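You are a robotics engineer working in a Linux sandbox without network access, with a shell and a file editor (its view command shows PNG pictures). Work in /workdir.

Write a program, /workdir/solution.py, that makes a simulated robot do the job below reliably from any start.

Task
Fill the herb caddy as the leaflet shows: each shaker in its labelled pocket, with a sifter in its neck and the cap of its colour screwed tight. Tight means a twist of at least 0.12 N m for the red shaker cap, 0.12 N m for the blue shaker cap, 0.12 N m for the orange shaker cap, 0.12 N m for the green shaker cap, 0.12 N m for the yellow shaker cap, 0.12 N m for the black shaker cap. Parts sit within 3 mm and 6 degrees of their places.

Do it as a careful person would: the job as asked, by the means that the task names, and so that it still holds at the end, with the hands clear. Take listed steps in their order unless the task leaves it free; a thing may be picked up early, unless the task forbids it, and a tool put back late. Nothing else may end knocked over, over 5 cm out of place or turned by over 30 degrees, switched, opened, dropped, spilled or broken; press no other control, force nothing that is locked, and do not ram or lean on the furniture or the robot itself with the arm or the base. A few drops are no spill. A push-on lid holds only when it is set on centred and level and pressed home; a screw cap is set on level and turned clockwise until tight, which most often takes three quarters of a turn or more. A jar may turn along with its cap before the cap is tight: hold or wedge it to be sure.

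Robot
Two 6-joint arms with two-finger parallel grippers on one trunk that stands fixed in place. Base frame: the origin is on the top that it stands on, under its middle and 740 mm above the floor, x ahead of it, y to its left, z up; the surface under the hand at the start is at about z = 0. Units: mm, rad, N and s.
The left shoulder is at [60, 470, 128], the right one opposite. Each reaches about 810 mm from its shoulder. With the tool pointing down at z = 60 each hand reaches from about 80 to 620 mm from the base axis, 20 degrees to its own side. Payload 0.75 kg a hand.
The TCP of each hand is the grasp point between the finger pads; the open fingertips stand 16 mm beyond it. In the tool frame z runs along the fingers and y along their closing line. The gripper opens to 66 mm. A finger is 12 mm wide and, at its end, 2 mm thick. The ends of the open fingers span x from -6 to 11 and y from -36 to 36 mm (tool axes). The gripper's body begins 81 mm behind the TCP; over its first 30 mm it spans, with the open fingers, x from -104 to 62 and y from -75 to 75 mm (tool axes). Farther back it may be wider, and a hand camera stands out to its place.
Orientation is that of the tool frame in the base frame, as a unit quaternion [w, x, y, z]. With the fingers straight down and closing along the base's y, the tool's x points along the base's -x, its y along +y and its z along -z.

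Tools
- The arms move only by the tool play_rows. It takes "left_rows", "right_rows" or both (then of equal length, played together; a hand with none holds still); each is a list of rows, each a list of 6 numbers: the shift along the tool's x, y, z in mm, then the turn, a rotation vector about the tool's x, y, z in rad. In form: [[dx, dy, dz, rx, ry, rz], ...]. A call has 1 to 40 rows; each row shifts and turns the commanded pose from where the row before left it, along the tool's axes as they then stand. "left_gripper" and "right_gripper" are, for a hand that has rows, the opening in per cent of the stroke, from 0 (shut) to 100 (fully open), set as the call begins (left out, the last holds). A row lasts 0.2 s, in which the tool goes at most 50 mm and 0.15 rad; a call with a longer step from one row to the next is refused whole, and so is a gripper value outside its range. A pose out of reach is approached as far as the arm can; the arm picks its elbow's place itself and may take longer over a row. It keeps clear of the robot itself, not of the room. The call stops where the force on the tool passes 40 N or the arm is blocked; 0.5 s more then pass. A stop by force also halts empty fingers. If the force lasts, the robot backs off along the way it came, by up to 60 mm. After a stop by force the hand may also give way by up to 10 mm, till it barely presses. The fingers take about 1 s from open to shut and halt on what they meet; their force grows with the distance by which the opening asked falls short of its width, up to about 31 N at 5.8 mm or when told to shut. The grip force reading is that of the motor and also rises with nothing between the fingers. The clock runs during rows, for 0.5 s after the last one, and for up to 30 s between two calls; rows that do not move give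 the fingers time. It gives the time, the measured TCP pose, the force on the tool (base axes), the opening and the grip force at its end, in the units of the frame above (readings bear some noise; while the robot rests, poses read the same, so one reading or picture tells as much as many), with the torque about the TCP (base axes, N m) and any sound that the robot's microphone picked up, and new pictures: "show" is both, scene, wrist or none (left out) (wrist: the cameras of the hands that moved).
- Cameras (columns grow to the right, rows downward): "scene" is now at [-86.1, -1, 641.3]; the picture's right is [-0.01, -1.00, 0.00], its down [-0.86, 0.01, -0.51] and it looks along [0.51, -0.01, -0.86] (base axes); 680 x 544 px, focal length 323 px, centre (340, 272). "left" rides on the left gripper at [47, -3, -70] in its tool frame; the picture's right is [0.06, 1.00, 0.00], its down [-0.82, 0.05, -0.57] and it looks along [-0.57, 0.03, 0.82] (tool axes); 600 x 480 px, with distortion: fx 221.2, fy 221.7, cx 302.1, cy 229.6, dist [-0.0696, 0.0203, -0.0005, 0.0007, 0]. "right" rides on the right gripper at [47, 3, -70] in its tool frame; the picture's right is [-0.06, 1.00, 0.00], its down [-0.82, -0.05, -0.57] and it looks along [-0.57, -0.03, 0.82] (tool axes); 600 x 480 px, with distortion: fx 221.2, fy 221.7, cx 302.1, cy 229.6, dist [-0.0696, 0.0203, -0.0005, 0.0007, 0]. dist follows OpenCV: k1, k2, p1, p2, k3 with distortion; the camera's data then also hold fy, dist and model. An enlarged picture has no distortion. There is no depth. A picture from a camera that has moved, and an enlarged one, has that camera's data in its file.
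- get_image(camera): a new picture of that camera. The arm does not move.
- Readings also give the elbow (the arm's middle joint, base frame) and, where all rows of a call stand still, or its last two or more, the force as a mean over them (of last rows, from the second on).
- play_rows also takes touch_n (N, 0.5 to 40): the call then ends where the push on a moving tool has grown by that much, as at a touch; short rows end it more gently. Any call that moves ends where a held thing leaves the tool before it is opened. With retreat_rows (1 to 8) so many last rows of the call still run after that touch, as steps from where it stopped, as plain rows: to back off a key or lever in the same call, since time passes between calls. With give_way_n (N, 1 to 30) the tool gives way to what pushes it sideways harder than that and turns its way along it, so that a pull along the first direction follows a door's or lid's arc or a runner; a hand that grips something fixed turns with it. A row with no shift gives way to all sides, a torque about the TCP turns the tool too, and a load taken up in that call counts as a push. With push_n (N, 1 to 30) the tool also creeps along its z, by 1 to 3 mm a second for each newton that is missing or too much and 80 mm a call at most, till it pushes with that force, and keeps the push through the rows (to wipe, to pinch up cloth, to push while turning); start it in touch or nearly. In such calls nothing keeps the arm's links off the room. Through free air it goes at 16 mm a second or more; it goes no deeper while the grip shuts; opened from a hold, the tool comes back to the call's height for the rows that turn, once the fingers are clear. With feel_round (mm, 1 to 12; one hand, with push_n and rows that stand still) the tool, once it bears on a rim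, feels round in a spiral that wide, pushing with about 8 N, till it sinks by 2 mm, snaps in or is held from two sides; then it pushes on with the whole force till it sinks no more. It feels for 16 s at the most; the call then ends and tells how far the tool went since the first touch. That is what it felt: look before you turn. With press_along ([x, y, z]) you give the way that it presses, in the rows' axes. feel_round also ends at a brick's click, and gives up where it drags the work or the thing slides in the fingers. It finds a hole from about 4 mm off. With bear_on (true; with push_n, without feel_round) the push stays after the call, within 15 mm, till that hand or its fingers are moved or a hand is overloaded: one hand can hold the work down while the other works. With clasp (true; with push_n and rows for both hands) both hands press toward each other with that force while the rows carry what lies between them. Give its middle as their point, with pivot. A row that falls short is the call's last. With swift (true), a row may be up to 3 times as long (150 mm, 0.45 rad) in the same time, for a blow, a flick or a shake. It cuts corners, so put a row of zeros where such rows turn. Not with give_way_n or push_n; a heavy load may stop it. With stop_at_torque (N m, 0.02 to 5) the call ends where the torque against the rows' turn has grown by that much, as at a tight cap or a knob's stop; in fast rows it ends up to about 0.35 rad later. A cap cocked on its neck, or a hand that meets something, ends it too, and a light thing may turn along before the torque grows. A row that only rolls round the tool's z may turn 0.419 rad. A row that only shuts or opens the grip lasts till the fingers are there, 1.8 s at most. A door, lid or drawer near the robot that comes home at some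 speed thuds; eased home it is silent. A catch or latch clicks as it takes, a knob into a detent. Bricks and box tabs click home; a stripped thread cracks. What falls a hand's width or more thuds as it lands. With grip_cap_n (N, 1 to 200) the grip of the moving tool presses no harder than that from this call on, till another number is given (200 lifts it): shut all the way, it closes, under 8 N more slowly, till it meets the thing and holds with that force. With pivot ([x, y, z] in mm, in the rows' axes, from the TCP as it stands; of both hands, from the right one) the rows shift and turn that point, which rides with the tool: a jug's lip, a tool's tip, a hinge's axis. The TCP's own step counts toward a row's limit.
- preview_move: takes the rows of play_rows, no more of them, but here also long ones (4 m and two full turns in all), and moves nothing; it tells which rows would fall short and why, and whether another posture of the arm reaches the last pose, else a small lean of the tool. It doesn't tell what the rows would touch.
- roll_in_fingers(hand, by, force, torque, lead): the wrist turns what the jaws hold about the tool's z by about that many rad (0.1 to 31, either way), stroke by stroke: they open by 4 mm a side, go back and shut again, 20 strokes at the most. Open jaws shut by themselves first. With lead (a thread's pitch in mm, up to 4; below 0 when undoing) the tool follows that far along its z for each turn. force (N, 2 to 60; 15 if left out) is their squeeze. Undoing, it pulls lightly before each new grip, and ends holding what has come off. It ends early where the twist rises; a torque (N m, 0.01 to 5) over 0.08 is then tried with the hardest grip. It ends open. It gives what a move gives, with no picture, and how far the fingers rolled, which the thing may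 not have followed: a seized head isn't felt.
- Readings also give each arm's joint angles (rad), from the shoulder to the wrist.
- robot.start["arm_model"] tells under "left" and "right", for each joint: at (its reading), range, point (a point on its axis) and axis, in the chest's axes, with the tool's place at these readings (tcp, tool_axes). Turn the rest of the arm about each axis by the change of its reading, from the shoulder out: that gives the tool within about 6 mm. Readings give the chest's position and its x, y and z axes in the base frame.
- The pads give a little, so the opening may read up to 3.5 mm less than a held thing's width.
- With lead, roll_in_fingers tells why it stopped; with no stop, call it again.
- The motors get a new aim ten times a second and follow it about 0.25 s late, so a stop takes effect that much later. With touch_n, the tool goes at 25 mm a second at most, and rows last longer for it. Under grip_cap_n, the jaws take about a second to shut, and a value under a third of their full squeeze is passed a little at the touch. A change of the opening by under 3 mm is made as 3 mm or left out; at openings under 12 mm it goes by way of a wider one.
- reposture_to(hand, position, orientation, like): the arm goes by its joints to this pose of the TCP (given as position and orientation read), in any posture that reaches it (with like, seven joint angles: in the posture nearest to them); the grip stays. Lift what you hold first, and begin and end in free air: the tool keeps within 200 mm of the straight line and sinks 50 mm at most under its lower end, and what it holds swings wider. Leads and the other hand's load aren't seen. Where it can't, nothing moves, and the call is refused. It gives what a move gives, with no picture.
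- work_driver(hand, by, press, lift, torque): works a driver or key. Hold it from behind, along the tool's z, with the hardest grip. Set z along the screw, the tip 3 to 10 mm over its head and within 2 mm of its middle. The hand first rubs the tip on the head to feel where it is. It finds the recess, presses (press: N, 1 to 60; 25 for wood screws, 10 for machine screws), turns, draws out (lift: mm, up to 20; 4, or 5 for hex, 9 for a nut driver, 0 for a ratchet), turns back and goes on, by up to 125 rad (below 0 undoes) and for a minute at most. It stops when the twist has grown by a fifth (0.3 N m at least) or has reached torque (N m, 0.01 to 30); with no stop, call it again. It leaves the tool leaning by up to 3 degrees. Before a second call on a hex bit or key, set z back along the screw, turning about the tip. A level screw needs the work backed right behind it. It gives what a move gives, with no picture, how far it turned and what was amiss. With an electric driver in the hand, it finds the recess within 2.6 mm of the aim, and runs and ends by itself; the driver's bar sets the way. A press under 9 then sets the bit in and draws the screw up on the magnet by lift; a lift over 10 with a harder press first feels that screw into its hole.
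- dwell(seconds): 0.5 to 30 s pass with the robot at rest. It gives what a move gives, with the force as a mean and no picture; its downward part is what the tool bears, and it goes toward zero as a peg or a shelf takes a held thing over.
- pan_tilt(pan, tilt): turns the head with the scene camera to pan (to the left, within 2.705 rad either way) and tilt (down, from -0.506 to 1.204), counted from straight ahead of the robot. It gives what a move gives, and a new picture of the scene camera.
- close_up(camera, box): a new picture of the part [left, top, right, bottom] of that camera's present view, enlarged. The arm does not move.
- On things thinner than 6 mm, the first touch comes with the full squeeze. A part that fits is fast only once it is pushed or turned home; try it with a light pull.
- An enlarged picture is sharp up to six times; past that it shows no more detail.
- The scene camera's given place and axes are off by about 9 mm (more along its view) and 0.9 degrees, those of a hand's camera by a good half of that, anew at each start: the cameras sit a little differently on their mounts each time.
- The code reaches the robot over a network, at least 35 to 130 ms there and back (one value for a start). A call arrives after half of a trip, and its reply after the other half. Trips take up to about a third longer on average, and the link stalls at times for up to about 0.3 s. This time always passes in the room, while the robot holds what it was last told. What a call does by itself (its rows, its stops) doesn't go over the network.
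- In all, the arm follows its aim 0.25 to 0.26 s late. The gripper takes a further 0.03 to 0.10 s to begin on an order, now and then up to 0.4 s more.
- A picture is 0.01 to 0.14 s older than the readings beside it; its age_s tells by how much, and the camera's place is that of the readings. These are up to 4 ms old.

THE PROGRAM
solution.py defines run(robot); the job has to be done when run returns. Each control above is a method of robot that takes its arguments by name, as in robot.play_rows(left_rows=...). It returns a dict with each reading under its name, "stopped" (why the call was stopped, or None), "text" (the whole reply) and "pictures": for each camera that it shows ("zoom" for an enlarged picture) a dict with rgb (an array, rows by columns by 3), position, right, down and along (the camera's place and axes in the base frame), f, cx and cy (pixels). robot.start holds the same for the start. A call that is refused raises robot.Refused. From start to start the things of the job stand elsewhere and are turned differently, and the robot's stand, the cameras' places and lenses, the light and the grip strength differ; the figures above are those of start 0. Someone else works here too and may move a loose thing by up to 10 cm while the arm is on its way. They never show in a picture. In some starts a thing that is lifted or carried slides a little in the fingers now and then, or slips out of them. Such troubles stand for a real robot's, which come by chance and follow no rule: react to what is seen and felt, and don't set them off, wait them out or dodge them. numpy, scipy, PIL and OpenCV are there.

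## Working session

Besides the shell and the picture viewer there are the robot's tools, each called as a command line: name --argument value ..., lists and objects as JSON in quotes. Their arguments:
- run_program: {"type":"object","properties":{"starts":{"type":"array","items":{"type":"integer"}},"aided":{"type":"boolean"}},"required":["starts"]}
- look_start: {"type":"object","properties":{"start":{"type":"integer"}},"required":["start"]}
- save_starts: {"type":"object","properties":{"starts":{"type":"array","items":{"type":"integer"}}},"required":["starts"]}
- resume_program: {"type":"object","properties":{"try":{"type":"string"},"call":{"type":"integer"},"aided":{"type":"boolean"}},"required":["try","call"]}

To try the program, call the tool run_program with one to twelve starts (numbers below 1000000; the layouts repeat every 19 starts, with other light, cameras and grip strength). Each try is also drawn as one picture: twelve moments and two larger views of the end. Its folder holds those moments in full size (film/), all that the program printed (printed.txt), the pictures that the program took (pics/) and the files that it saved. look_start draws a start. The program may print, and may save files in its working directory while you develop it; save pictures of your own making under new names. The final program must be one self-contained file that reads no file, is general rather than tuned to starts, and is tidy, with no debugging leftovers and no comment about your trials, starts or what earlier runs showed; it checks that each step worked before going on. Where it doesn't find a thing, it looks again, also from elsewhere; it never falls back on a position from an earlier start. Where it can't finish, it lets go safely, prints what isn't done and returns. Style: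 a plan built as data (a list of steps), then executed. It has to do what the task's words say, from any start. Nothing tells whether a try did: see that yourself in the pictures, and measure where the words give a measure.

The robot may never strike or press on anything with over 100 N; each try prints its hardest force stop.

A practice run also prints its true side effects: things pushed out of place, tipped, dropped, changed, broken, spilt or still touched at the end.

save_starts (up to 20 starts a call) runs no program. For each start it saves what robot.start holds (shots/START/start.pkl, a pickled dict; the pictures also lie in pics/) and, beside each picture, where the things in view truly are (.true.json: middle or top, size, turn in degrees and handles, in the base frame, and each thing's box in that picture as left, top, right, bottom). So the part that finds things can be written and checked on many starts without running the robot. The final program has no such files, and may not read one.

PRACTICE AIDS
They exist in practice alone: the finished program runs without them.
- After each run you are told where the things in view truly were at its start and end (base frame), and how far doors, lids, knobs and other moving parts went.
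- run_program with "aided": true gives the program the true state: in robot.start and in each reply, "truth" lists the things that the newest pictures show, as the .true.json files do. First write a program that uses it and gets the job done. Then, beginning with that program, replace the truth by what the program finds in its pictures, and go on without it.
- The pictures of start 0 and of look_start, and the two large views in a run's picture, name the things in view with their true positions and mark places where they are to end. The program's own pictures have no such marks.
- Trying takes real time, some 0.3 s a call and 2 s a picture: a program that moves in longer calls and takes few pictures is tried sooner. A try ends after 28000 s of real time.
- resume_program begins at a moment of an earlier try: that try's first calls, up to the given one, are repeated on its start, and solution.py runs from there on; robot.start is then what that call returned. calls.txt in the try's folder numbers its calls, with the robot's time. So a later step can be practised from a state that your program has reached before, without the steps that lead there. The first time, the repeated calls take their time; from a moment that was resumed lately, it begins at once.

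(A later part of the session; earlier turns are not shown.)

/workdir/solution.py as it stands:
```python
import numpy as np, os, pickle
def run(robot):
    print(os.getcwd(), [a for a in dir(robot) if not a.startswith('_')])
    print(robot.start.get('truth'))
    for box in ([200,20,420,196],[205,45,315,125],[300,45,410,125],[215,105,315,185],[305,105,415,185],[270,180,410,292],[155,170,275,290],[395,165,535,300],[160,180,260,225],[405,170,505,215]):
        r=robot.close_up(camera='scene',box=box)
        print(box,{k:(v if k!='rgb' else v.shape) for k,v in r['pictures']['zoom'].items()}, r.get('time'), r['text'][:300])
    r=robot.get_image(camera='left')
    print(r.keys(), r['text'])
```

View /workdir/pics/m.png

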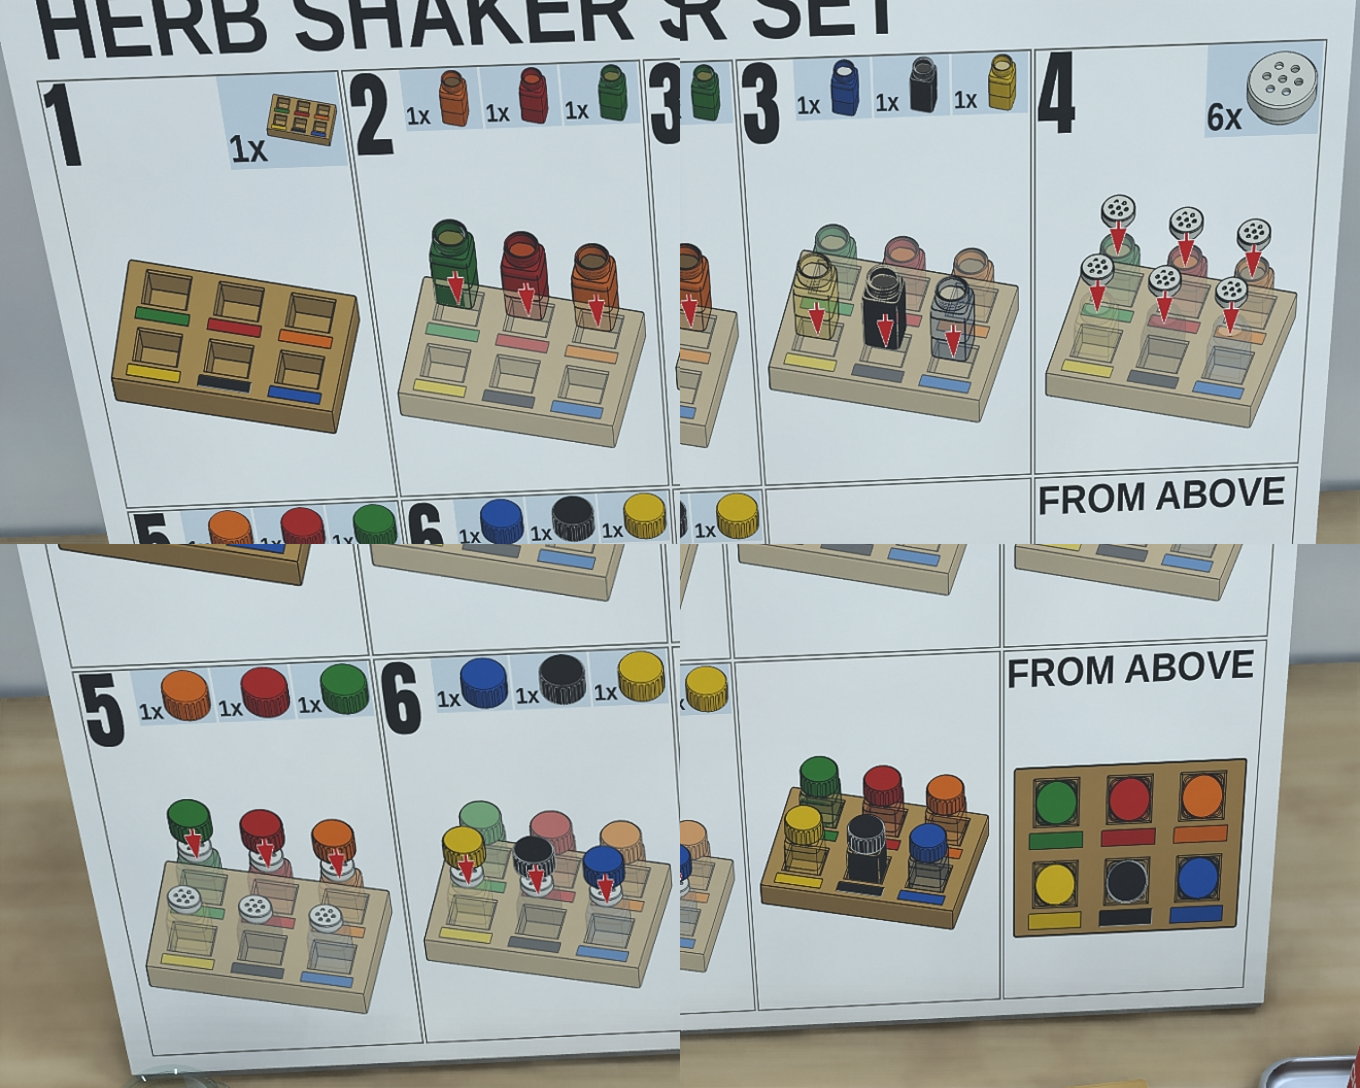

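View /workdir/pics/m2.png

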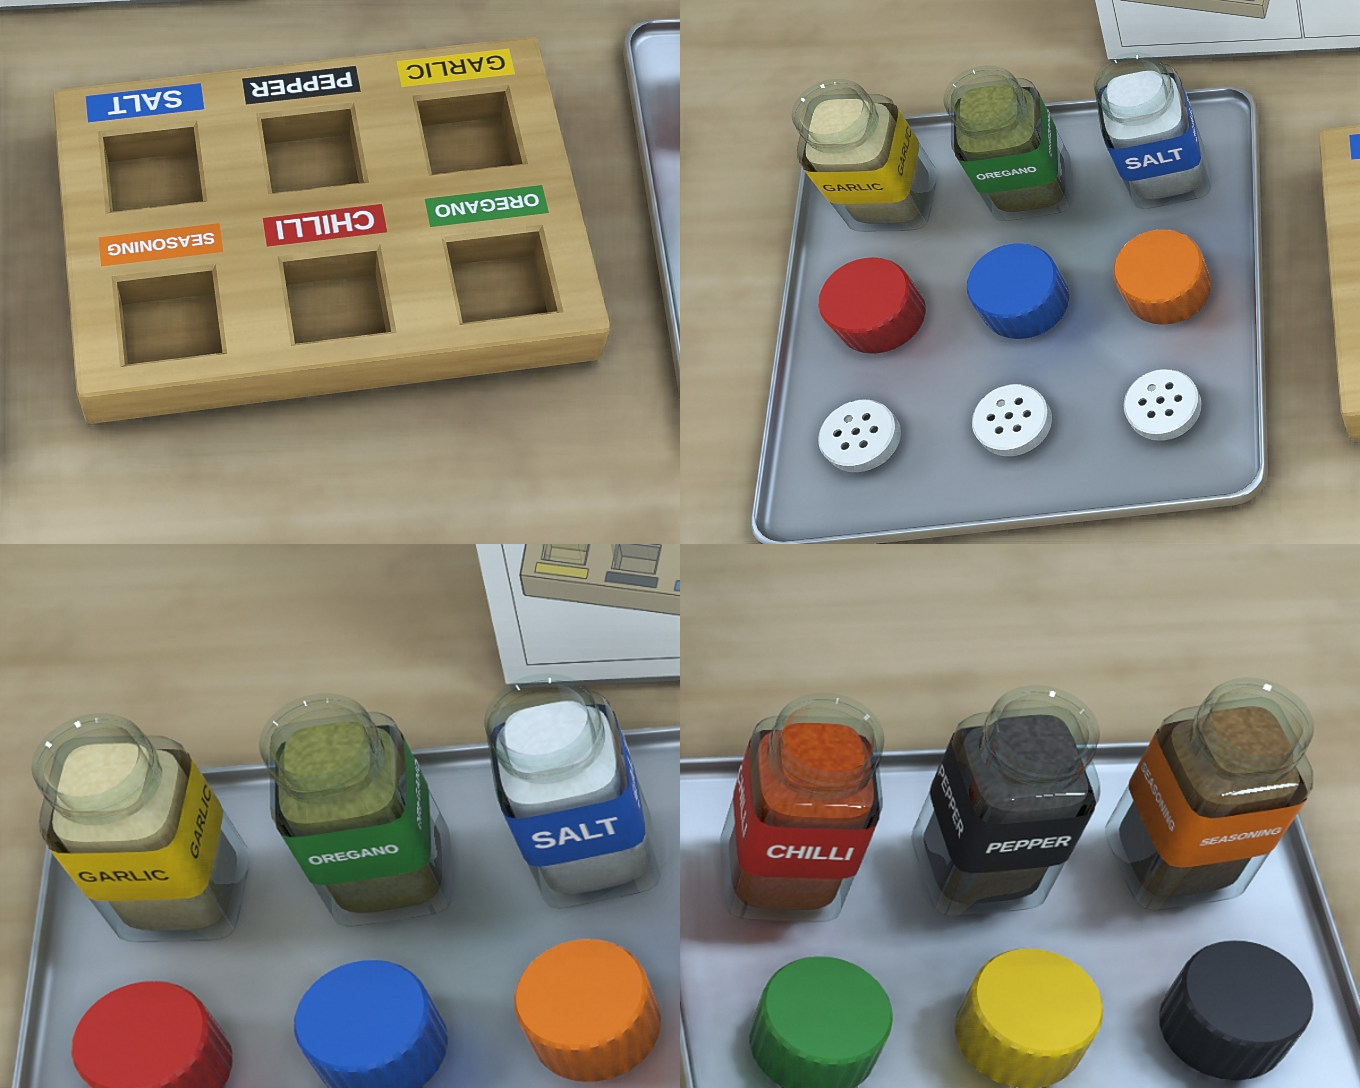

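```bash
mkdir -p /workdir/dev; cd /workdir; cat > dev/x0.py <<'EOF'
import numpy as np, pickle, time
from scipy.spatial.transform import Rotation as Rot
np.set_printoptions(precision=2, suppress=True, linewidth=160)
def qR(q): return Rot.from_quat([q[1],q[2],q[3],q[0]]).as_matrix()
def rv(v): return Rot.from_rotvec(v).as_matrix()
def lg(R): return Rot.from_matrix(R).as_rotvec()
DOWN=np.diag([-1.,1,-1])
def down(yaw): return rv([0,0,np.radians(yaw)])@DOWN
LOG=[]
class Arm:
    def __init__(s,robot,side):
        s.robot=robot; s.side=side; s.read(robot.start); s.cp=s.p.copy(); s.cR=DOWN.copy()
    def read(s,r):
        s.r=r; s.p=np.array(r[s.side+'_position']); s.R=qR(r[s.side+'_orientation']); s.q=np.array(r[s.side+'_joint angles']); s.F=np.array(r[s.side+'_wrist_force']); s.M=np.array(r[s.side+'_moment']); s.open=r[s.side+'_opening']
    def go(s,p,R=None,step=30,still=0,grip=None,**kw):
        R=s.cR if R is None else R
        p=np.array(p,float); w=lg(s.cR.T@R)
        n=max(1,int(np.ceil(max(np.linalg.norm(p-s.cp)/step,np.linalg.norm(w)/0.14))))
        rows=[]; d=(p-s.cp)/n
        for i in range(n):
            rows.append([float(x) for x in np.r_[s.cR.T@d,w/n]]); s.cR=s.cR@rv(w/n)
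        s.cp=p
        rows+=[[0.]*6]*still
        if grip is not None: kw[s.side+'_gripper']=grip
        while rows:
            r=s.robot.play_rows(**{s.side+'_rows':rows[:40]},**kw); rows=rows[40:]
        s.read(r)
        LOG.append(dict(side=s.side,cp=s.cp.copy(),cR=s.cR.copy(),r={k:v for k,v in r.items()}))
        return r
    def show(s,tag=''):
        print(tag,s.side[0],'t%.1f'%s.r['time'],'cmd',s.cp,'err',s.p-s.cp,'rot',np.degrees(lg(s.R@s.cR.T)),'F',s.F,'M',s.M,'o',s.open,s.r['stopped'] or '')
def pic(robot,cam,box=None,tag=''):
    r=robot.get_image(camera=cam) if box is None else robot.close_up(camera=cam,box=box)
    p=list(r['pictures'].values())[0]
    LOG.append(dict(pic=p,cam=cam,tag=tag,truth=r.get('truth')))
    return p
def save(): pickle.dump(LOG,open('log.pkl','wb'))
EOF
cat dev/x0.py > solution.py; cat >> solution.py <<'EOF'
def run(robot):
    L=Arm(robot,'left'); R=Arm(robot,'right')
    t=time.time()
    r=R.go([330,-200,220],down(0)); R.show(); print(r['text']); print([k for k in r])
    R.go(R.cp,still=3); R.show('still')
    for ax in range(3):
        for d in (1,1,1,1,2,2,-1,-1,-1,-1,-2,-2):
            v=np.zeros(3); v[ax]=d
            R.go(R.cp+v); R.show('step%d %d'%(ax,d))
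    print('real',time.time()-t); t=time.time()
    for p,y in [([330,-60,200],0),([330,-60,120],0),([330,-60,120],45),([330,-60,120],90),([330,-60,120],135),([330,-60,120],-45),([330,-60,120],-90),([300,20,120],0),([300,20,120],60),([360,-100,120],0),([290,-100,100],30),([260,-30,160],0)]:
        R.go(p,down(y)); R.show(); pic(robot,'right')
    print('real',time.time()-t); t=time.time()
    R.go([300,-300,220],down(0))
    for p,y in [([330,60,200],0),([330,60,120],0),([330,60,120],-45),([330,60,120],-90),([330,60,120],-135),([330,60,120],45),([330,60,120],90),([300,-20,120],0),([300,-20,120],-60),([360,50,120],0),([290,70,100],-30),([260,0,160],0)]:
        L.go(p,down(y)); L.show(); pic(robot,'left')
    L.go([300,260,160],down(0)); L.show(); pic(robot,'left')
    L.go([400,260,130],down(0)); L.show(); pic(robot,'left'); pic(robot,'left',[200,50,400,210])
    L.go([260,252,70],down(0)); L.show(); pic(robot,'left'); pic(robot,'left',[200,50,400,210])
    L.go([260,252,130],down(0),grip=0,still=5); L.show(); pic(robot,'left'); pic(robot,'left',[250,160,350,240])
    pic(robot,'scene')
    print('real',time.time()-t)
    save()
EOF
```

```text
(no output)
```

run_program --starts '[2]' --aided true

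```text
start 2: the program ran to its end; ended at 83 s after 99 calls; force stops 0; side effects: none; picture: runs/003_start2/film.png
truly, at the start (base frame, mm): bamboo herb caddy middle [330.0, -21.0, 17.0], turned 95.0 degrees; garlic shaker middle [394.0, 333.0, 41.0], turned -91.0 degrees; white sifter middle [248.0, 324.0, 11.0], turned -86.0 degrees; oregano shaker middle [398.0, 261.0, 41.0], turned -82.0 degrees; white sifter middle [252.0, 252.0, 11.0], turned -86.0 degrees; salt shaker middle [403.0, 189.0, 41.0], turned -78.0 degrees; white sifter middle [257.0, 181.0, 11.0], turned -86.0 degrees; chilli shaker middle [400.0, -230.0, 41.0], turned -96.0 degrees; white sifter middle [254.0, -229.0, 11.0], turned -91.0 degrees; pepper shaker middle [400.0, -302.0, 41.0], turned -87.0 degrees; white sifter middle [108.0, -336.0, 7.0], turned -40.0 degrees; seasoning shaker middle [399.0, -374.0, 41.0], turned -83.0 degrees; white sifter middle [179.0, -395.0, 7.0], turned -80.0 degrees; red shaker cap middle [321.0, 329.0, 15.0], turned -86.0 degrees; blue shaker cap middle [325.0, 257.0, 15.0], turned -86.0 degrees; orange shaker cap middle [330.0, 185.0, 15.0], turned -86.0 degrees
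truly, at the end (base frame, mm): bamboo herb caddy middle [243.0, -30.0, 17.0], turned 96.0 degrees; garlic shaker middle [394.0, 333.0, 41.0], turned -91.0 degrees; white sifter middle [248.0, 324.0, 11.0], turned -86.0 degrees; oregano shaker middle [398.0, 261.0, 41.0], turned -82.0 degrees; white sifter middle [252.0, 252.0, 11.0], turned -86.0 degrees; salt shaker middle [403.0, 189.0, 41.0], turned -78.0 degrees; white sifter middle [257.0, 181.0, 11.0], turned -86.0 degrees; chilli shaker middle [400.0, -230.0, 41.0], turned -96.0 degrees; white sifter middle [254.0, -229.0, 11.0], turned -91.0 degrees; pepper shaker middle [400.0, -302.0, 41.0], turned -87.0 degrees; white sifter middle [108.0, -336.0, 7.0], turned -40.0 degrees; white sifter middle [179.0, -395.0, 7.0], turned -80.0 degrees; red shaker cap middle [321.0, 329.0, 15.0], turned -86.0 degrees; blue shaker cap middle [325.0, 257.0, 15.0], turned -86.0 degrees; orange shaker cap middle [330.0, 185.0, 15.0], turned -86.0 degrees; green shaker cap middle [327.0, -229.0, 15.0], turned -91.0 degrees
 
 r t50.9 cmd [ 290. -100.  100.] err [ 51.1 128.3  16.6] rot [ -0.36   2.02 169.8 ] F [-1.9 -4.6  1.1] M [ 0.07 -0.01  0.  ] o 66.0 
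 r t52.5 cmd [260. -30. 160.] err [ 98.5 -12.8   4.7] rot [  0.17   3.08 170.22] F [10.1 13.3  2.5] M [-0.01 -0.07  0.01] o 66.0 
real 19.710004568099976
 l t57.2 cmd [330.  60. 200.] err [43.5 42.4  6.1] rot [ 1.49 -0.92  9.06] F [-3.4 29.1  2.3] M [-2.24  0.13  0.46] o 62.5 
 l t58.1 cmd [330.  60. 120.] err [43.9 42.  85.9] rot [ 1.49 -0.92  9.06] F [-3.3 29.1  2.6] M [-2.25  0.09  0.45] o 62.5 
 l t59.0 cmd [330.  60. 120.] err [44.4 41.7 85.8] rot [ 1.17 -1.52 54.06] F [-4.  28.8  2.4] M [-2.13 -0.08  0.5 ] o 62.5 
 l t60.6 cmd [330.  60. 120.] err [55.7 49.5 85.8] rot [ 0.71 -1.94 81.05] F [ 7.6 -6.4  6.3] M [-0.07  0.13 -0.02] o 65.8 stopped in row 5 (left hand): the arm was blocked (hand on the other arm); the commanded pose is now the measured one
 l t62.4 cmd [330.  60. 120.] err [54.3 48.9 85.8] rot [ 0.6  -1.78 81.35] F [ 6.4 -6.3  3.5] M [0.14 0.13 0.02] o 66.0 
 l t63.5 cmd [330.  60. 120.] err [58.  52.1 85.9] rot [   2.34    0.97 -108.07] F [ 2.7 -0.4  1.2] M [-0.22  0.22  0.2 ] o 66.0 
 l t65.4 cmd [330.  60. 120.] err [53.2 48.  86.1] rot [   2.      1.05 -110.61] F [-2.9  2.6 -2.3] M [-0.12 -0.17 -0.05] o 66.0 
 l t68.5 cmd [300. -20. 120.] err [ 21.1 184.3  82.9] rot [   1.88    1.61 -109.62] F [ 6.3 -8.1  3.2] M [0.13 0.17 0.05] o 66.0 
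 l t70.8 cmd [300. -20. 120.] err [ 19.4 184.2  83. ] rot [   1.89    1.39 -110.12] F [ 3.7 -6.4  2.5] M [-0.01  0.12  0.  ] o 66.0 
 l t73.1 cmd [360.  50. 120.] err [-1.  33.6 95.7] rot [   1.77   -0.14 -114.74] F [-10.   13.3  -0.2] M [-1.2  -0.43 -0.69] o 66.0 
 l t74.5 cmd [290.  70. 100.] err [120.   72.7  85.9] rot [   1.84    1.17 -109.75] F [ 6.4 -5.4  2.9] M [0.05 0.02 0.03] o 66.0 
 l t76.0 cmd [260.   0. 160.] err [ 95.  191.3  84. ] rot [   1.88    1.08 -110.35] F [ 7.2 -7.   2.9] M [-0.09 -0.15 -0.01] o 66.0 
 l t77.6 cmd [300. 260. 160.] err [ 150.1 -122.3   90.1] rot [   1.75    0.67 -110.36] F [-4.3  4.  -1.5] M [-0.11 -0.06 -0.02] o 66.0 
 l t78.4 cmd [400. 260. 130.] err [  43.7 -135.1  114.3] rot [   1.88    0.54 -110.51] F [-3.3  3.2  0.3] M [-0.05 -0.04 -0.02] o 66.0 
 l t80.5 cmd [260. 252.  70.] err [228.1   6.1 108.5] rot [   1.21    1.75 -110.03] F [11.9 -6.1  2.5] M [0.13 0.11 0.03] o 66.0 
 l t82.6 cmd [260. 252. 130.] err [225.    7.8 116.1] rot [   1.88    0.27 -110.1 ] F [-8.4  4.4 -4.7] M [-0.05 -0.17  0.  ] o 0.0 
real 30.894947052001953
```

```bash
cd /workdir; head -75 runs/003_start2/printed.txt | cut -c1-260
```

```text
 r t2.4 cmd [ 330. -200.  220.] err [-3.1 -2.9 -0.7] rot [-1.15  0.69  0.23] F [-4.9 -5.  -2.6] M [-0.14  0.1   0.  ] o 66.0 
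time: 2.4
left_position: [396.2, 469.4, 267.0]
left_orientation: [-0.008, 0.0, 1.0, 0.001]
left_wrist_force: [2.2, -0.4, 1.5]
left_moment: [-0.01, 0.06, 0.03]
left_opening: 66.0
left_grasp_force: 0.1
left_joint angles: [0.003, -0.061, 0.0, 1.511, -0.002, 1.705, 0.002]
left_elbow: [101.1, 470.1, 431.0]
right_position: [326.9, -202.9, 219.3]
right_orientation: [-0.006, -0.002, 1.0, -0.01]
right_wrist_force: [-4.9, -5.0, -2.6]
right_moment: [-0.14, 0.1, 0.0]
right_opening: 66.0
right_grasp_force: 0.0
right_joint angles: [0.789, 0.075, 0.0, 1.506, -0.005, 1.581, 0.785]
right_elbow: [118.0, -412.2, 423.2]
right joints allow a turn about the tool's z of: [2.269, -3.84]
chest position: [-0.0, -0.2, 128.0]
chest axes: [[1.0, 0.0, 0.0], [0.0, 1.0, 0.0], [0.0, 0.0, 1.0]]
head pan, tilt: [-0.054, 1.121]
['stopped', 'text', 'time', 'left_position', 'left_orientation', 'left_wrist_force', 'left_moment', 'left_opening', 'left_grasp_force', 'left_joint angles', 'left_elbow', 'right_position', 'right_orientation', 'right_wrist_force', 'right_moment', 'right_openin
still r t3.8 cmd [ 330. -200.  220.] err [-2.8 -2.3 -0.8] rot [-1.03  0.57  0.11] F [-4.6 -5.8 -2.3] M [-0.16  0.07 -0.02] o 66.0 
step0 1 r t4.5 cmd [ 331. -200.  220.] err [-3.2 -1.8 -0.9] rot [-1.03  0.57  0.11] F [-5.3 -5.2 -2.9] M [-0.09  0.06 -0.01] o 66.0 
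step0 1 r t5.3 cmd [ 332. -200.  220.] err [-3.3 -1.2 -0.7] rot [-1.03  0.57  0.11] F [-6.7 -4.7 -4.4] M [-0.08  0.02  0.01] o 66.0 
step0 1 r t6.1 cmd [ 333. -200.  220.] err [-3.4 -1.7 -0.8] rot [-1.03  0.57  0.11] F [-5.9 -5.3 -2.9] M [-0.04  0.04 -0.04] o 66.0 
step0 1 r t6.9 cmd [ 334. -200.  220.] err [-3.8 -1.5 -1.9] rot [-1.15  0.69  0.11] F [-6.1 -4.8 -2.9] M [-0.11  0.17 -0.01] o 66.0 
step0 2 r t7.7 cmd [ 336. -200.  220.] err [-3.9 -1.  -1.6] rot [-1.15  0.57  0.11] F [-5.2 -5.2 -3.2] M [-0.02  0.04  0.  ] o 66.0 
step0 2 r t8.4 cmd [ 338. -200.  220.] err [-3.8 -0.4 -1.4] rot [-1.03  0.57  0.11] F [-5.8 -5.  -2.6] M [ 0.05 -0.07  0.01] o 66.0 
step0 -1 r t9.2 cmd [ 337. -200.  220.] err [-2.3 -0.5 -0.9] rot [-0.92  0.46  0.11] F [-3.2 -3.9 -2.1] M [ 0.07 -0.12  0.  ] o 66.0 
step0 -1 r t10.0 cmd [ 336. -200.  220.] err [-1.2 -0.4 -1. ] rot [-0.92  0.46  0.11] F [-2.1 -2.1 -1.9] M [ 0.06 -0.06  0.03] o 66.0 
step0 -1 r t10.8 cmd [ 335. -200.  220.] err [-0.2 -0.4 -0.9] rot [-0.92  0.46  0.11] F [-0.6 -1.2 -0.6] M [ 0.05 -0.07  0.01] o 66.0 
step0 -1 r t11.6 cmd [ 334. -200.  220.] err [ 0.8 -0.4 -1. ] rot [-0.92  0.46  0.  ] F [0.5 0.1 0.4] M [ 0.01 -0.02  0.01] o 66.0 
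step0 -2 r t12.3 cmd [ 332. -200.  220.] err [ 2.4  0.  -0.9] rot [-0.92  0.57  0.  ] F [3.4 3.  2.3] M [-0.04  0.03 -0.01] o 66.0 
step0 -2 r t13.1 cmd [ 330. -200.  220.] err [ 1.9  0.5 -3.4] rot [-1.26  0.8   0.  ] F [5.5 5.2 3.5] M [-0.13  0.1   0.02] o 66.0 
step1 1 r t13.9 cmd [ 330. -199.  220.] err [ 1.2 -0.2 -3.3] rot [-1.15  0.69  0.  ] F [3.7 3.5 2.6] M [-0.13  0.08  0.05] o 66.0 
step1 1 r t14.7 cmd [ 330. -198.  220.] err [ 1.2 -1.2 -3.3] rot [-1.15  0.69  0.  ] F [2.9 2.9 1.1] M [-0.09  0.07  0.06] o 66.0 
step1 1 r t15.5 cmd [ 330. -197.  220.] err [ 0.7 -1.7 -3.3] rot [-1.15  0.69  0.  ] F [0.7 0.7 0.1] M [-0.06  0.08  0.01] o 66.0 
step1 1 r t16.2 cmd [ 330. -196.  220.] err [-0.3 -1.6 -3.2] rot [-1.15  0.69  0.  ] F [-1.  -0.5 -1.5] M [-0.03  0.05  0.02] o 66.0 
step1 2 r t17.0 cmd [ 330. -194.  220.] err [-0.5 -2.9 -2.8] rot [-1.15  0.69 -0.11] F [-3.4 -4.2 -4.6] M [ 0.03 -0.07 -0.01] o 66.0 
step1 2 r t17.8 cmd [ 330. -192.  220.] err [-0.2 -2.7 -0.6] rot [-0.92  0.46  0.  ] F [-4.5 -4.8 -4.1] M [ 0.11 -0.15  0.  ] o 66.0 
step1 -1 r t18.6 cmd [ 330. -193.  220.] err [-0.4 -1.4 -0.5] rot [-0.92  0.46 -0.11] F [-2.9 -3.8 -0.9] M [ 0.08 -0.09  0.  ] o 66.0 
step1 -1 r t19.4 cmd [ 330. -194.  220.] err [-0.4 -0.4 -0.5] rot [-0.92  0.46 -0.11] F [-1.5 -1.3 -0.5] M [ 0.01 -0.03 -0.01] o 66.0 
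step1 -1 r t20.2 cmd [ 330. -195.  220.] err [-0.4  0.6 -0.5] rot [-0.92  0.46 -0.11] F [0.5 1.1 1. ] M [ 0.   -0.03  0.  ] o 66.0 
step1 -1 r t20.9 cmd [ 330. -196.  220.] err [-0.4  1.6 -0.6] rot [-0.92  0.46  0.  ] F [2.9 3.6 2.3] M [-0.02 -0.04  0.01] o 66.0 
step1 -2 r t21.7 cmd [ 330. -198.  220.] err [ 0.2  2.1 -1.6] rot [-1.03  0.57  0.  ] F [3.6 4.8 1.5] M [-0.07  0.04 -0.01] o 66.0 
step1 -2 r t22.5 cmd [ 330. -200.  220.] err [-0.3  1.7 -5.1] rot [-1.38  0.92  0.11] F [6.4 7.1 3.5] M [-0.15  0.14 -0.04] o 66.0 
step2 1 r t23.3 cmd [ 330. -200.  221.] err [-0.3  1.6 -6.1] rot [-1.38  0.92  0.11] F [7.2 7.  3. ] M [-0.12  0.13 -0.02] o 66.0 
step2 1 r t24.1 cmd [ 330. -200.  222.] err [-0.6  1.4 -7. ] rot [-1.37  1.03  0.11] F [ 3.7  3.8 -0.7] M [ 0.11 -0.12 -0.03] o 66.0 
step2 1 r t24.9 cmd [ 330. -200.  223.] err [-0.7  1.  -7.5] rot [-1.49  1.03  0.11] F [ 1.2  0.2 -2.5] M [ 0.1  -0.13  0.  ] o 66.0 
step2 1 r t25.6 cmd [ 330. -200.  224.] err [-1.2  0.8 -8.5] rot [-1.6   1.15  0.11] F [ 0.2  0.1 -4.3] M [ 0.14 -0.1  -0.02] o 66.0 
step2 2 r t26.4 cmd [ 330. -200.  226.] err [-1.5  0.1 -8.7] rot [-1.72  1.15  0.11] F [-0.6 -0.9 -3.3] M [ 0.12 -0.14  0.  ] o 66.0 
step2 2 r t27.2 cmd [ 330. -200.  228.] err [-1.5  0.2 -9.5] rot [-1.72  1.26  0.11] F [ 0.2  0.3 -5.4] M [ 0.11 -0.14  0.  ] o 66.0 
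step2 -1 r t28.0 cmd [ 330. -200.  227.] err [-1.4  0.2 -8.2] rot [-1.72  1.15  0.11] F [-0.6 -0.3 -3.3] M [ 0.05 -0.06 -0.02] o 66.0 
step2 -1 r t28.8 cmd [ 330. -200.  226.] err [-1.4  0.2 -7. ] rot [-1.72  1.15  0.11] F [ 1.7  2.5 -0.4] M [-0.1   0.01  0.01] o 66.0 
step2 -1 r t29.5 cmd [ 330. -200.  225.] err [-1.3  0.4 -5.5] rot [-1.6   1.03  0.11] F [ 2.4  3.8 -0.2] M [-0.13  0.12  0.02] o 66.0 
step2 -1 r t30.3 cmd [ 330. -200.  224.] err [-0.9  0.7 -4.4] rot [-1.49  1.03  0.11] F [2.7 4.3 0.6] M [-0.11  0.14  0.01] o 66.0 
step2 -2 r t31.1 cmd [ 330. -200.  222.] err [-0.3  1.3 -2.5] rot [-1.15  0.8   0.11] F [4.3 4.5 1.9] M [-0.12  0.13  0.01] o 66.0 
step2 -2 r t31.9 cmd [ 330. -200.  220.] err [-0.1  1.7 -2.5] rot [-1.26  0.69  0.11] F [4.8 4.3 3. ] M [-0.12  0.14 -0.03] o 66.0 
real 18.986948013305664
 r t33.5 cmd [330. -60. 200.] err [ 0.2 -1.9 -4.4] rot [-1.15  0.34  0.23] F [-6.1 -9.3 -4.1] M [ 0.09 -0.11 -0.01] o 66.0 
 r t34.7 cmd [330. -60. 120.] err [ 1.  -1.1  0.6] rot [-0.92  0.23  0.  ] F [1.6 2.8 2.2] M [-0.1   0.04  0.03] o 66.0 
 r t36.6 cmd [330. -60. 120.] err [-0.2 -1.3 -2.9] rot [-0.94  0.48 -0.18] F [-0.6 -2.1  0.2] M [-0.01  0.    0.  ] o 66.0 
 r t38.5 cmd [330. -60. 120.] err [-0.3 -1.3 -3. ] rot [-0.97  0.49 -0.32] F [2.5 1.4 1.3] M [-0.06  0.03 -0.05] o 66.0 
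 r t40.3 cmd [330. -60. 120.] err [-0.4 -1.4 -3.2] rot [-0.87  0.61 -0.54] F [0.9 0.8 0.4] M [-0.06  0.04  0.02] o 66.0 
 r t43.6 cmd [330. -60. 120.] err [-1.2 -0.1 -3.6] rot [ -0.87  -0.45 -82.89] F [3.3 5.3 1.5] M [-0.1   0.11 -0.01] o 66.0 
 r t45.4 cmd [330. -60. 120.] err [-1.4 -0.2 -3.7] rot [ -0.88  -0.53 -82.32] F [-2.  -1.2 -0.9] M [ 0.12 -0.17  0.05] o 66.0 
 r t47.5 cmd [300.  20. 120.] err [ 60.5 -59.3  -2.7] rot [  -0.86   -1.43 -129.58] F [ -7.6 -10.9  -2.2] M [ 0.19 -0.06 -0.01] o 66.0 
 r t48.4 cmd [300.  20. 120.] err [ 60.9 -58.8  -2.7] rot [  0.03   1.99 170.4 ] F [ -7.9 -10.1  -2.5] M [ 0.16 -0.05 -0.02] o 66.0 
 r t50.0 cmd [ 360. -100.  120.] err [-18.9 128.1  -3.3] rot [  -0.16   -1.95 -160.54] F [-3.1 -4.9  0. ] M [ 0.14 -0.08  0.04] o 66.0 
 r t50.9 cmd [ 290. -100.  100.] err [ 51.1 128.3  16.6] rot [ -0.36   2.02 169.8 ] F [-1.9 -4.6  1.1] M [ 0.07 -0.01  0.  ] o 66.0 
 r t52.5 cmd [260. -30. 160.] err [ 98.5 -12.8   4.7] rot [  0.17   3.08 170.22] F [10.1 13.3  2.5] M [-0.01 -0.07  0.01] o 66.0 
real 19.710004568099976
 l t57.2 cmd [330.  60. 200.] err [43.5 42.4  6.1] rot [ 1.49 -0.92  9.06] F [-3.4 29.1  2.3] M [-2.24  0.13  0.46] o 62.5 
```

View /workdir/runs/003_start2/film.png

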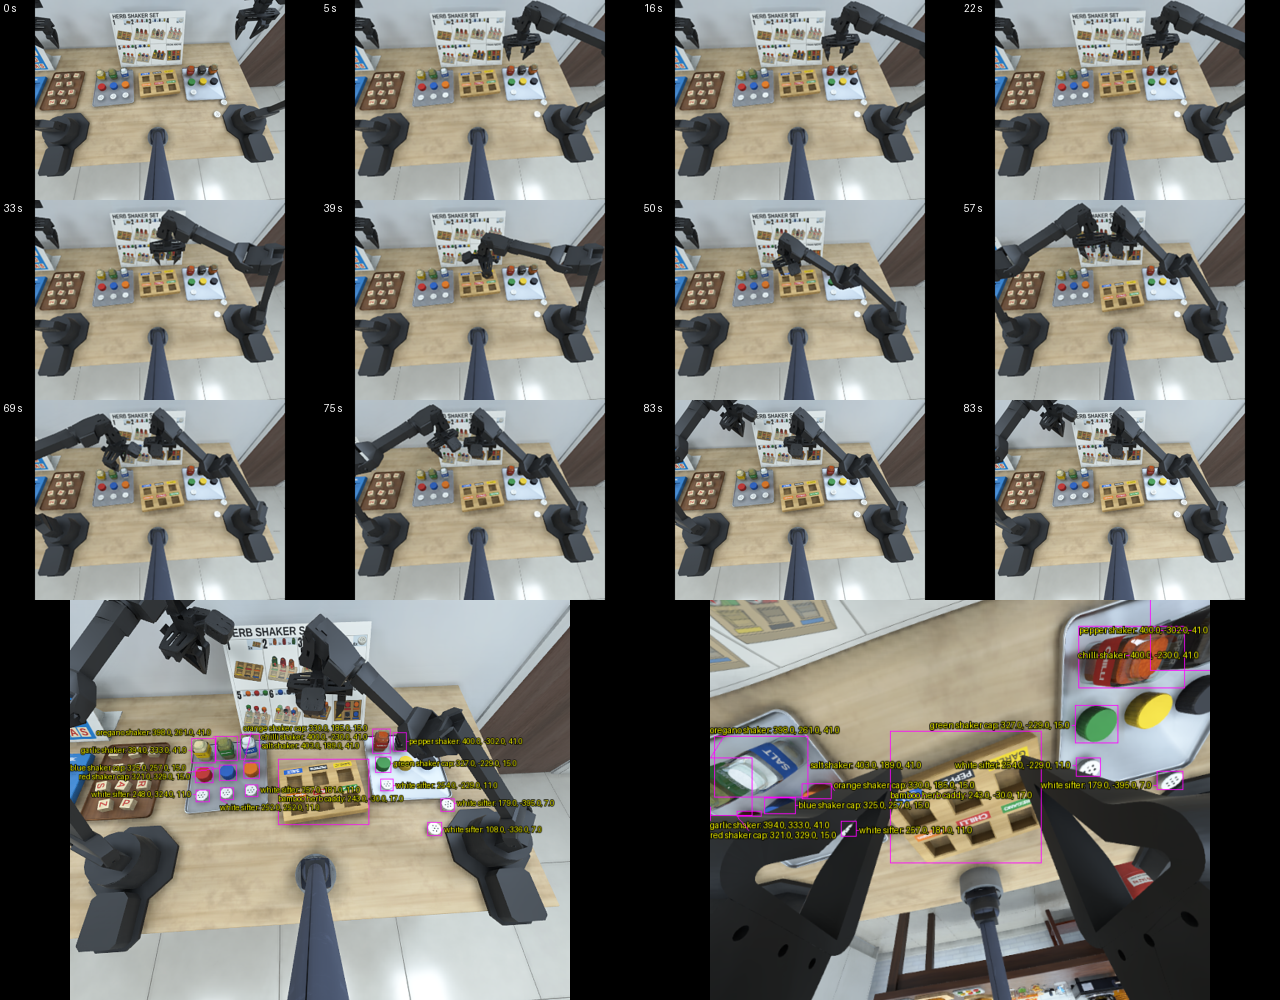

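```bash
cd /workdir; cat > dev/a1.py <<'EOF'
import sys; sys.path.insert(0,'dev')
from x0 import *
st=pickle.load(open('shots/2/start.pkl','rb'))
LOG=pickle.load(open('runs/003_start2/log.pkl','rb'))
def fk(m,q):
    R=np.eye(3); t=np.zeros(3); J=[]
    ax=[];pt=[]
    for i in range(7):
        a=np.array(m['axis'][i]); p=np.array(m['point'][i])
        if i==2: continue
        a=a/np.linalg.norm(a)
        aw=R@a; pw=R@p+t; ax.append(aw); pt.append(pw)
        Ri=rv(aw*(q[i]-m['at'][i])); R=Ri@R; t=Ri@(t-pw)+pw
    P=R@np.array(m['tcp'])+t; T=R@np.array(m['tool_axes']).T
    J=np.array([np.r_[np.cross(a,P-p),a] for a,p in zip(ax,pt)]).T
    return P+[0,0,128],T,J
m=st['arm_model']['right']
for k in ('at','point','axis','tcp','range'): print(k,m[k])
for e in LOG[:47]:
    if 'pic' in e or e['side']!='right': continue
    r=e['r']; q=np.array(r['right_joint angles']); P,T,J=fk(m,q)
    p=np.array(r['right_position']); R=qR(r['right_orientation'])
    dq=np.linalg.solve(J,np.r_[p-e['cp'],lg(R@e['cR'].T)])
    tau=J.T@np.r_[np.array(r['right_wrist_force'])/1000,r['right_moment']]
    print(e['cp'],'fk',P-p,'q',(np.delete(q,2)*1000).astype(int),'dq',np.round(dq*1000,1),'tau',tau)
EOF
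python3 dev/a1.py
```

```text
at [0.11694, -0.03124, 0.0, 1.46067, -0.00105, 1.727, 0.11537]
point [[60.0, -470.0, -48.0], [60.0, -470.0, 0.0], [60.0, -470.0, 0.0], [109.8, -464.1, 301.7], [306.5, -441.0, 329.9], [404.8, -429.5, 344.0], [403.3, -429.8, 239.3]]
axis [[0.0, 0.0, 1.0], [-0.1167, 0.9932, 0.0], [0.0, 0.0, 0.0], [-0.1167, 0.9932, 0.0], [0.9833, 0.1155, 0.1409], [-0.1165, 0.9932, -0.0011], [-0.0146, -0.0028, -0.9999]]
tcp [401.9, -430.1, 144.3]
range [[-3.05433, 3.05433], [-1.81514, 1.22173], [0.0, 0.0], [0.03491, 3.10669], [-3.05433, 3.05433], [-1.8326, 2.19911], [-3.05433, 3.05433]]
[ 330. -200.  220.] fk [0.01 0.26 0.67] q [ 789   75 1506   -5 1581  785] dq [ 3.4  1.   1.4 -5.6 20.2 -0.7] tau [-0.02  0.51  2.36 -0.03  1.56 -0.  ]
[ 330. -200.  220.] fk [ 0.25  0.21 -0.15] q [ 789   79 1504   -5 1581  785] dq [ 3.9  1.2  1.4 -5.5 17.2  1.9] tau [-0.34  0.36  2.34 -0.22  1.62  0.02]
[ 331. -200.  220.] fk [-0.14 -0.08 -0.13] q [ 789   80 1503   -5 1581  785] dq [ 5.5  1.5  1.4 -5.5 16.9  3.5] tau [0.02 0.53 2.47 0.   1.58 0.01]
[ 332. -200.  220.] fk [-0.34  0.02  0.09] q [ 789   82 1499   -5 1581  785] dq [ 6.8  2.7 -0.8 -5.5 18.   4.8] tau [ 0.55  1.01  3.01  0.25  1.66 -0.01]
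[ 333. -200.  220.] fk [ 0.25 -0.14  0.02] q [ 785   84 1497   -5 1581  782] dq [ 6.1  1.2  1.4 -5.6 17.2  4.1] tau [0.11 0.44 2.52 0.09 1.63 0.04]
[ 334. -200.  220.] fk [-0.02  0.    0.28] q [ 785   87 1496   -5 1581  782] dq [ 7.2  2.7  3.2 -5.5 16.7  5.2] tau [0.33 0.61 2.62 0.23 1.72 0.01]
[ 336. -200.  220.] fk [ 0.13 -0.07 -0.84] q [ 782   93 1491   -5 1580  780] dq [ 9.   2.6  2.3 -7.  16.3  7. ] tau [-0.02  0.61  2.49  0.01  1.5  -0.  ]
[ 338. -200.  220.] fk [-0.23 -0.03 -0.12] q [ 780   96 1484   -5 1580  777] dq [ 9.1  3.3  0.6 -5.6 15.8  7.1] tau [ 0.2   0.22  2.23  0.09  1.43 -0.01]
[ 337. -200.  220.] fk [ 0.09 -0.21 -0.79] q [ 778   98 1482   -5 1581  777] dq [ 6.2  4.8 -2.9 -5.7 15.1  4.2] tau [-0.21  0.22  1.5  -0.14  0.86  0.  ]
[ 336. -200.  220.] fk [ 0.27 -0.02 -0.1 ] q [ 778   98 1480   -5 1581  777] dq [ 4.4  7.7 -6.4 -5.7 15.7  2.4] tau [ 0.02  0.38  1.08 -0.    0.5  -0.03]
[ 335. -200.  220.] fk [ 0.27 -0.02 -0.2 ] q [ 778   98 1480   -5 1581  777] dq [ 2.6 10.1 -9.9 -5.8 16.7  0.6] tau [-0.16  0.03  0.35 -0.1   0.17 -0.01]
[ 334. -200.  220.] fk [ 0.27 -0.02 -0.1 ] q [ 778   98 1480   -5 1581  777] dq [  0.8  12.5 -12.7  -5.8  17.1   0.7] tau [-0.1  -0.14 -0.23 -0.06 -0.11 -0.01]
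[ 332. -200.  220.] fk [ 0.13  0.13 -0.2 ] q [ 780   98 1480   -5 1581  780] dq [ -2.1  18.3 -20.5  -4.4  20.5  -2.2] tau [-0.1  -0.42 -1.55 -0.06 -0.85  0.01]
[ 330. -200.  220.] fk [-0.01 -0.3  -0.36] q [ 785   98 1489   -5 1581  784] dq [  0.4  23.2 -18.3  -5.7  20.5   0.4] tau [-0.05 -0.51 -2.42 -0.07 -1.33 -0.02]
[ 330. -199.  220.] fk [ 0.02 -0.18  0.31] q [ 787   96 1489   -5 1581  787] dq [  0.3  17.9 -11.8  -5.6  16.5   0.3] tau [-0.   -0.39 -1.66 -0.07 -0.86 -0.05]
[ 330. -198.  220.] fk [ 0.02 -0.18  0.31] q [ 787   96 1489   -5 1581  787] dq [-1.5 15.5 -8.7 -5.7 15.8 -1.5] tau [ 0.06  0.06 -1.05 -0.02 -0.7  -0.06]
[ 330. -197.  220.] fk [0.12 0.01 0.3 ] q [ 789   96 1489   -5 1580  789] dq [-1.5 13.1 -5.6 -5.6 15.1 -1.5] tau [ 0.01  0.15 -0.13  0.01 -0.1  -0.01]
[ 330. -196.  220.] fk [ 0.3  -0.28  0.2 ] q [ 792   96 1489   -5 1580  792] dq [ 0.5 11.  -3.1 -5.5 14.8  0.5] tau [ 0.16  0.54  0.72  0.09  0.26 -0.02]
[ 330. -194.  220.] fk [-0.3   0.39  0.39] q [ 796   96 1487   -5 1580  796] dq [-1.5  7.3  0.2 -5.4 15.2  0.4] tau [-0.21  1.21  2.38 -0.13  0.98  0.01]
[ 330. -192.  220.] fk [-0.38  0.06 -0.29] q [ 799   99 1478   -5 1583  799] dq [-1.7  4.5 -3.7 -5.5 16.2 -1.7] tau [-0.05  0.8   2.36 -0.05  1.12  0.  ]
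[ 330. -193.  220.] fk [-0.04 -0.09 -0.09] q [ 799   99 1477   -5 1583  799] dq [ 1.   7.3 -7.5 -5.4 17.3  2.9] tau [-0.23 -0.21  1.1  -0.12  0.82  0.  ]
[ 330. -194.  220.] fk [-0.04 -0.09 -0.09] q [ 799   99 1477   -5 1583  799] dq [  2.8   9.7 -10.7  -5.3  18.1   4.7] tau [ 0.05 -0.02  0.52  0.02  0.37  0.01]
[ 330. -195.  220.] fk [-0.04 -0.09 -0.09] q [ 799   99 1477   -5 1583  799] dq [  4.6  12.1 -13.9  -5.3  18.8   6.5] tau [ 0.16 -0.3  -0.55  0.06 -0.24  0.  ]
[ 330. -196.  220.] fk [-0.18 -0.24 -0.29] q [ 799   99 1478   -5 1583  799] dq [  6.4  14.6 -16.7  -5.3  19.2   6.3] tau [ 0.18 -0.48 -1.62  0.04 -0.92 -0.01]
[ 330. -198.  220.] fk [-0.24  0.16  0.12] q [ 796   99 1480   -5 1583  794] dq [  6.2  19.2 -19.2  -5.3  19.9   6.1] tau [ 0.3   0.04 -1.57  0.13 -1.1   0.01]
[ 330. -200.  220.] fk [-0.    0.1   0.45] q [ 792   98 1492   -5 1580  789] dq [  6.5  22.9 -12.1  -5.3  17.6   4.5] tau [ 0.14 -0.3  -2.79  0.08 -1.68  0.04]
[ 330. -200.  221.] fk [-0.    0.2   0.45] q [ 792   98 1492   -5 1580  789] dq [ 6.3 22.8 -8.6 -5.3 14.2  4.3] tau [-0.09 -0.1  -2.77 -0.04 -1.81  0.02]
[ 330. -200.  222.] fk [0.16 0.26 0.36] q [ 792   98 1492   -5 1581  789] dq [ 5.7 22.6 -5.3 -3.9 12.5  3.8] tau [-0.01  0.57 -1.05  0.   -1.23  0.03]
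[ 330. -200.  223.] fk [-0.02  0.38 -0.13] q [ 792   98 1492   -5 1583  789] dq [ 5.9 22.4 -3.3 -5.3 12.1  4. ] tau [-0.27  0.88  0.37 -0.16 -0.37  0.  ]
[ 330. -200.  224.] fk [-0.08  0.01 -0.11] q [ 792   98 1492   -5 1587  789] dq [ 6.5 22.7 -0.2 -5.3 11.5  4.5] tau [-0.05  1.49  1.05  0.02 -0.24  0.02]
[ 330. -200.  226.] fk [-0.19  0.3  -0.38] q [ 792   98 1487   -5 1595  789] dq [ 6.5 21.1  2.6 -6.7 11.7  4.5] tau [-0.08  0.98  1.   -0.05  0.    0.  ]
[ 330. -200.  228.] fk [-0.03 -0.18  0.68] q [ 791   96 1482   -5 1600  789] dq [ 6.  22.1  3.9 -5.3 10.7  3.9] tau [ 0.03  1.91  1.33 -0.   -0.29  0.  ]
[ 330. -200.  227.] fk [-0.13 -0.18  0.38] q [ 791   96 1482   -5 1600  789] dq [ 6.5 21.4  0.5 -6.7 13.5  4.5] tau [0.06 1.12 1.02 0.04 0.03 0.02]
[ 330. -200.  226.] fk [-0.13 -0.18  0.18] q [ 791   96 1482   -5 1600  789] dq [ 6.5 21.4 -3.4 -6.7 17.5  4.5] tau [ 0.22  0.5  -0.4   0.05 -0.52 -0.01]
[ 330. -200.  225.] fk [-0.09 -0.24 -0.33] q [ 791   96 1482   -5 1599  789] dq [ 6.7 20.1 -6.9 -6.7 19.4  4.6] tau [ 0.39  0.65 -0.65  0.19 -0.7  -0.02]
[ 330. -200.  224.] fk [ 0.07  0.03 -0.46] q [ 791   96 1482   -5 1595  789] dq [  5.8  20.8 -11.6  -5.4  21.9   3.7] tau [ 0.44  0.4  -1.    0.24 -0.81 -0.01]
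[ 330. -200.  222.] fk [ 0.17  0.14 -0.38] q [ 791   96 1482   -5 1590  789] dq [  5.   18.9 -15.6  -4.   20.8   3. ] tau [ 0.06  0.02 -1.64  0.03 -1.06 -0.01]
[ 330. -200.  220.] fk [-0.17 -0.41  0.28] q [ 791   94 1489   -5 1583  789] dq [  6.9  20.3 -17.5  -6.8  21.3   4.8] tau [-0.17 -0.39 -2.01 -0.07 -1.09  0.03]
[330. -60. 200.] fk [-0.11 -0.22 -0.07] q [ 988  496  969   -5 1698  984] dq [ 0.   9.5 -0.6 -6.1 11.1 -4.7] tau [-0.03  1.12  2.94 -0.05  2.07  0.01]
[330. -60. 120.] fk [-0.42 -0.27 -0.65] q [ 988  503 1210   -5 1447  988] dq [ -0.7  10.2 -18.7  -5.5  24.1  -0. ] tau [ 0.13 -1.   -1.32  0.01 -0.53 -0.03]
[330. -60. 120.] fk [-0.09 -0.35 -0.71] q [ 988  503 1222   -2 1436  206] dq [-0.3 11.1 -8.4 -2.  15.7  3.2] tau [-0.32 -0.07  0.46 -0.13  0.43  0.  ]
[330. -60. 120.] fk [ 0.03 -0.33 -0.61] q [ 988  503 1222   -2 1436 -578] dq [-0.1 11.3 -8.4 -2.2 16.   5.9] tau [-0.69 -0.6  -0.94 -0.26 -0.44  0.05]
[330. -60. 120.] fk [ 0.13 -0.2  -0.41] q [  988   503  1222    -2  1436 -1360] dq [-1.2 10.6 -6.6  0.7 14.4  8.1] tau [-0.13 -0.14 -0.33 -0.06 -0.16 -0.02]
```

```bash
cd /workdir; python3 -c "
from PIL import Image
import glob, numpy as np
fs=sorted(glob.glob('runs/003_start2/pics/*right.png'))
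ims=[np.array(Image.open(f).convert('RGB')) for f in fs]
Image.fromarray(np.vstack([np.hstack(ims[1:3]),np.hstack(ims[3:5])])).save('pics/m.png')
"
```

```text
(no output)
```

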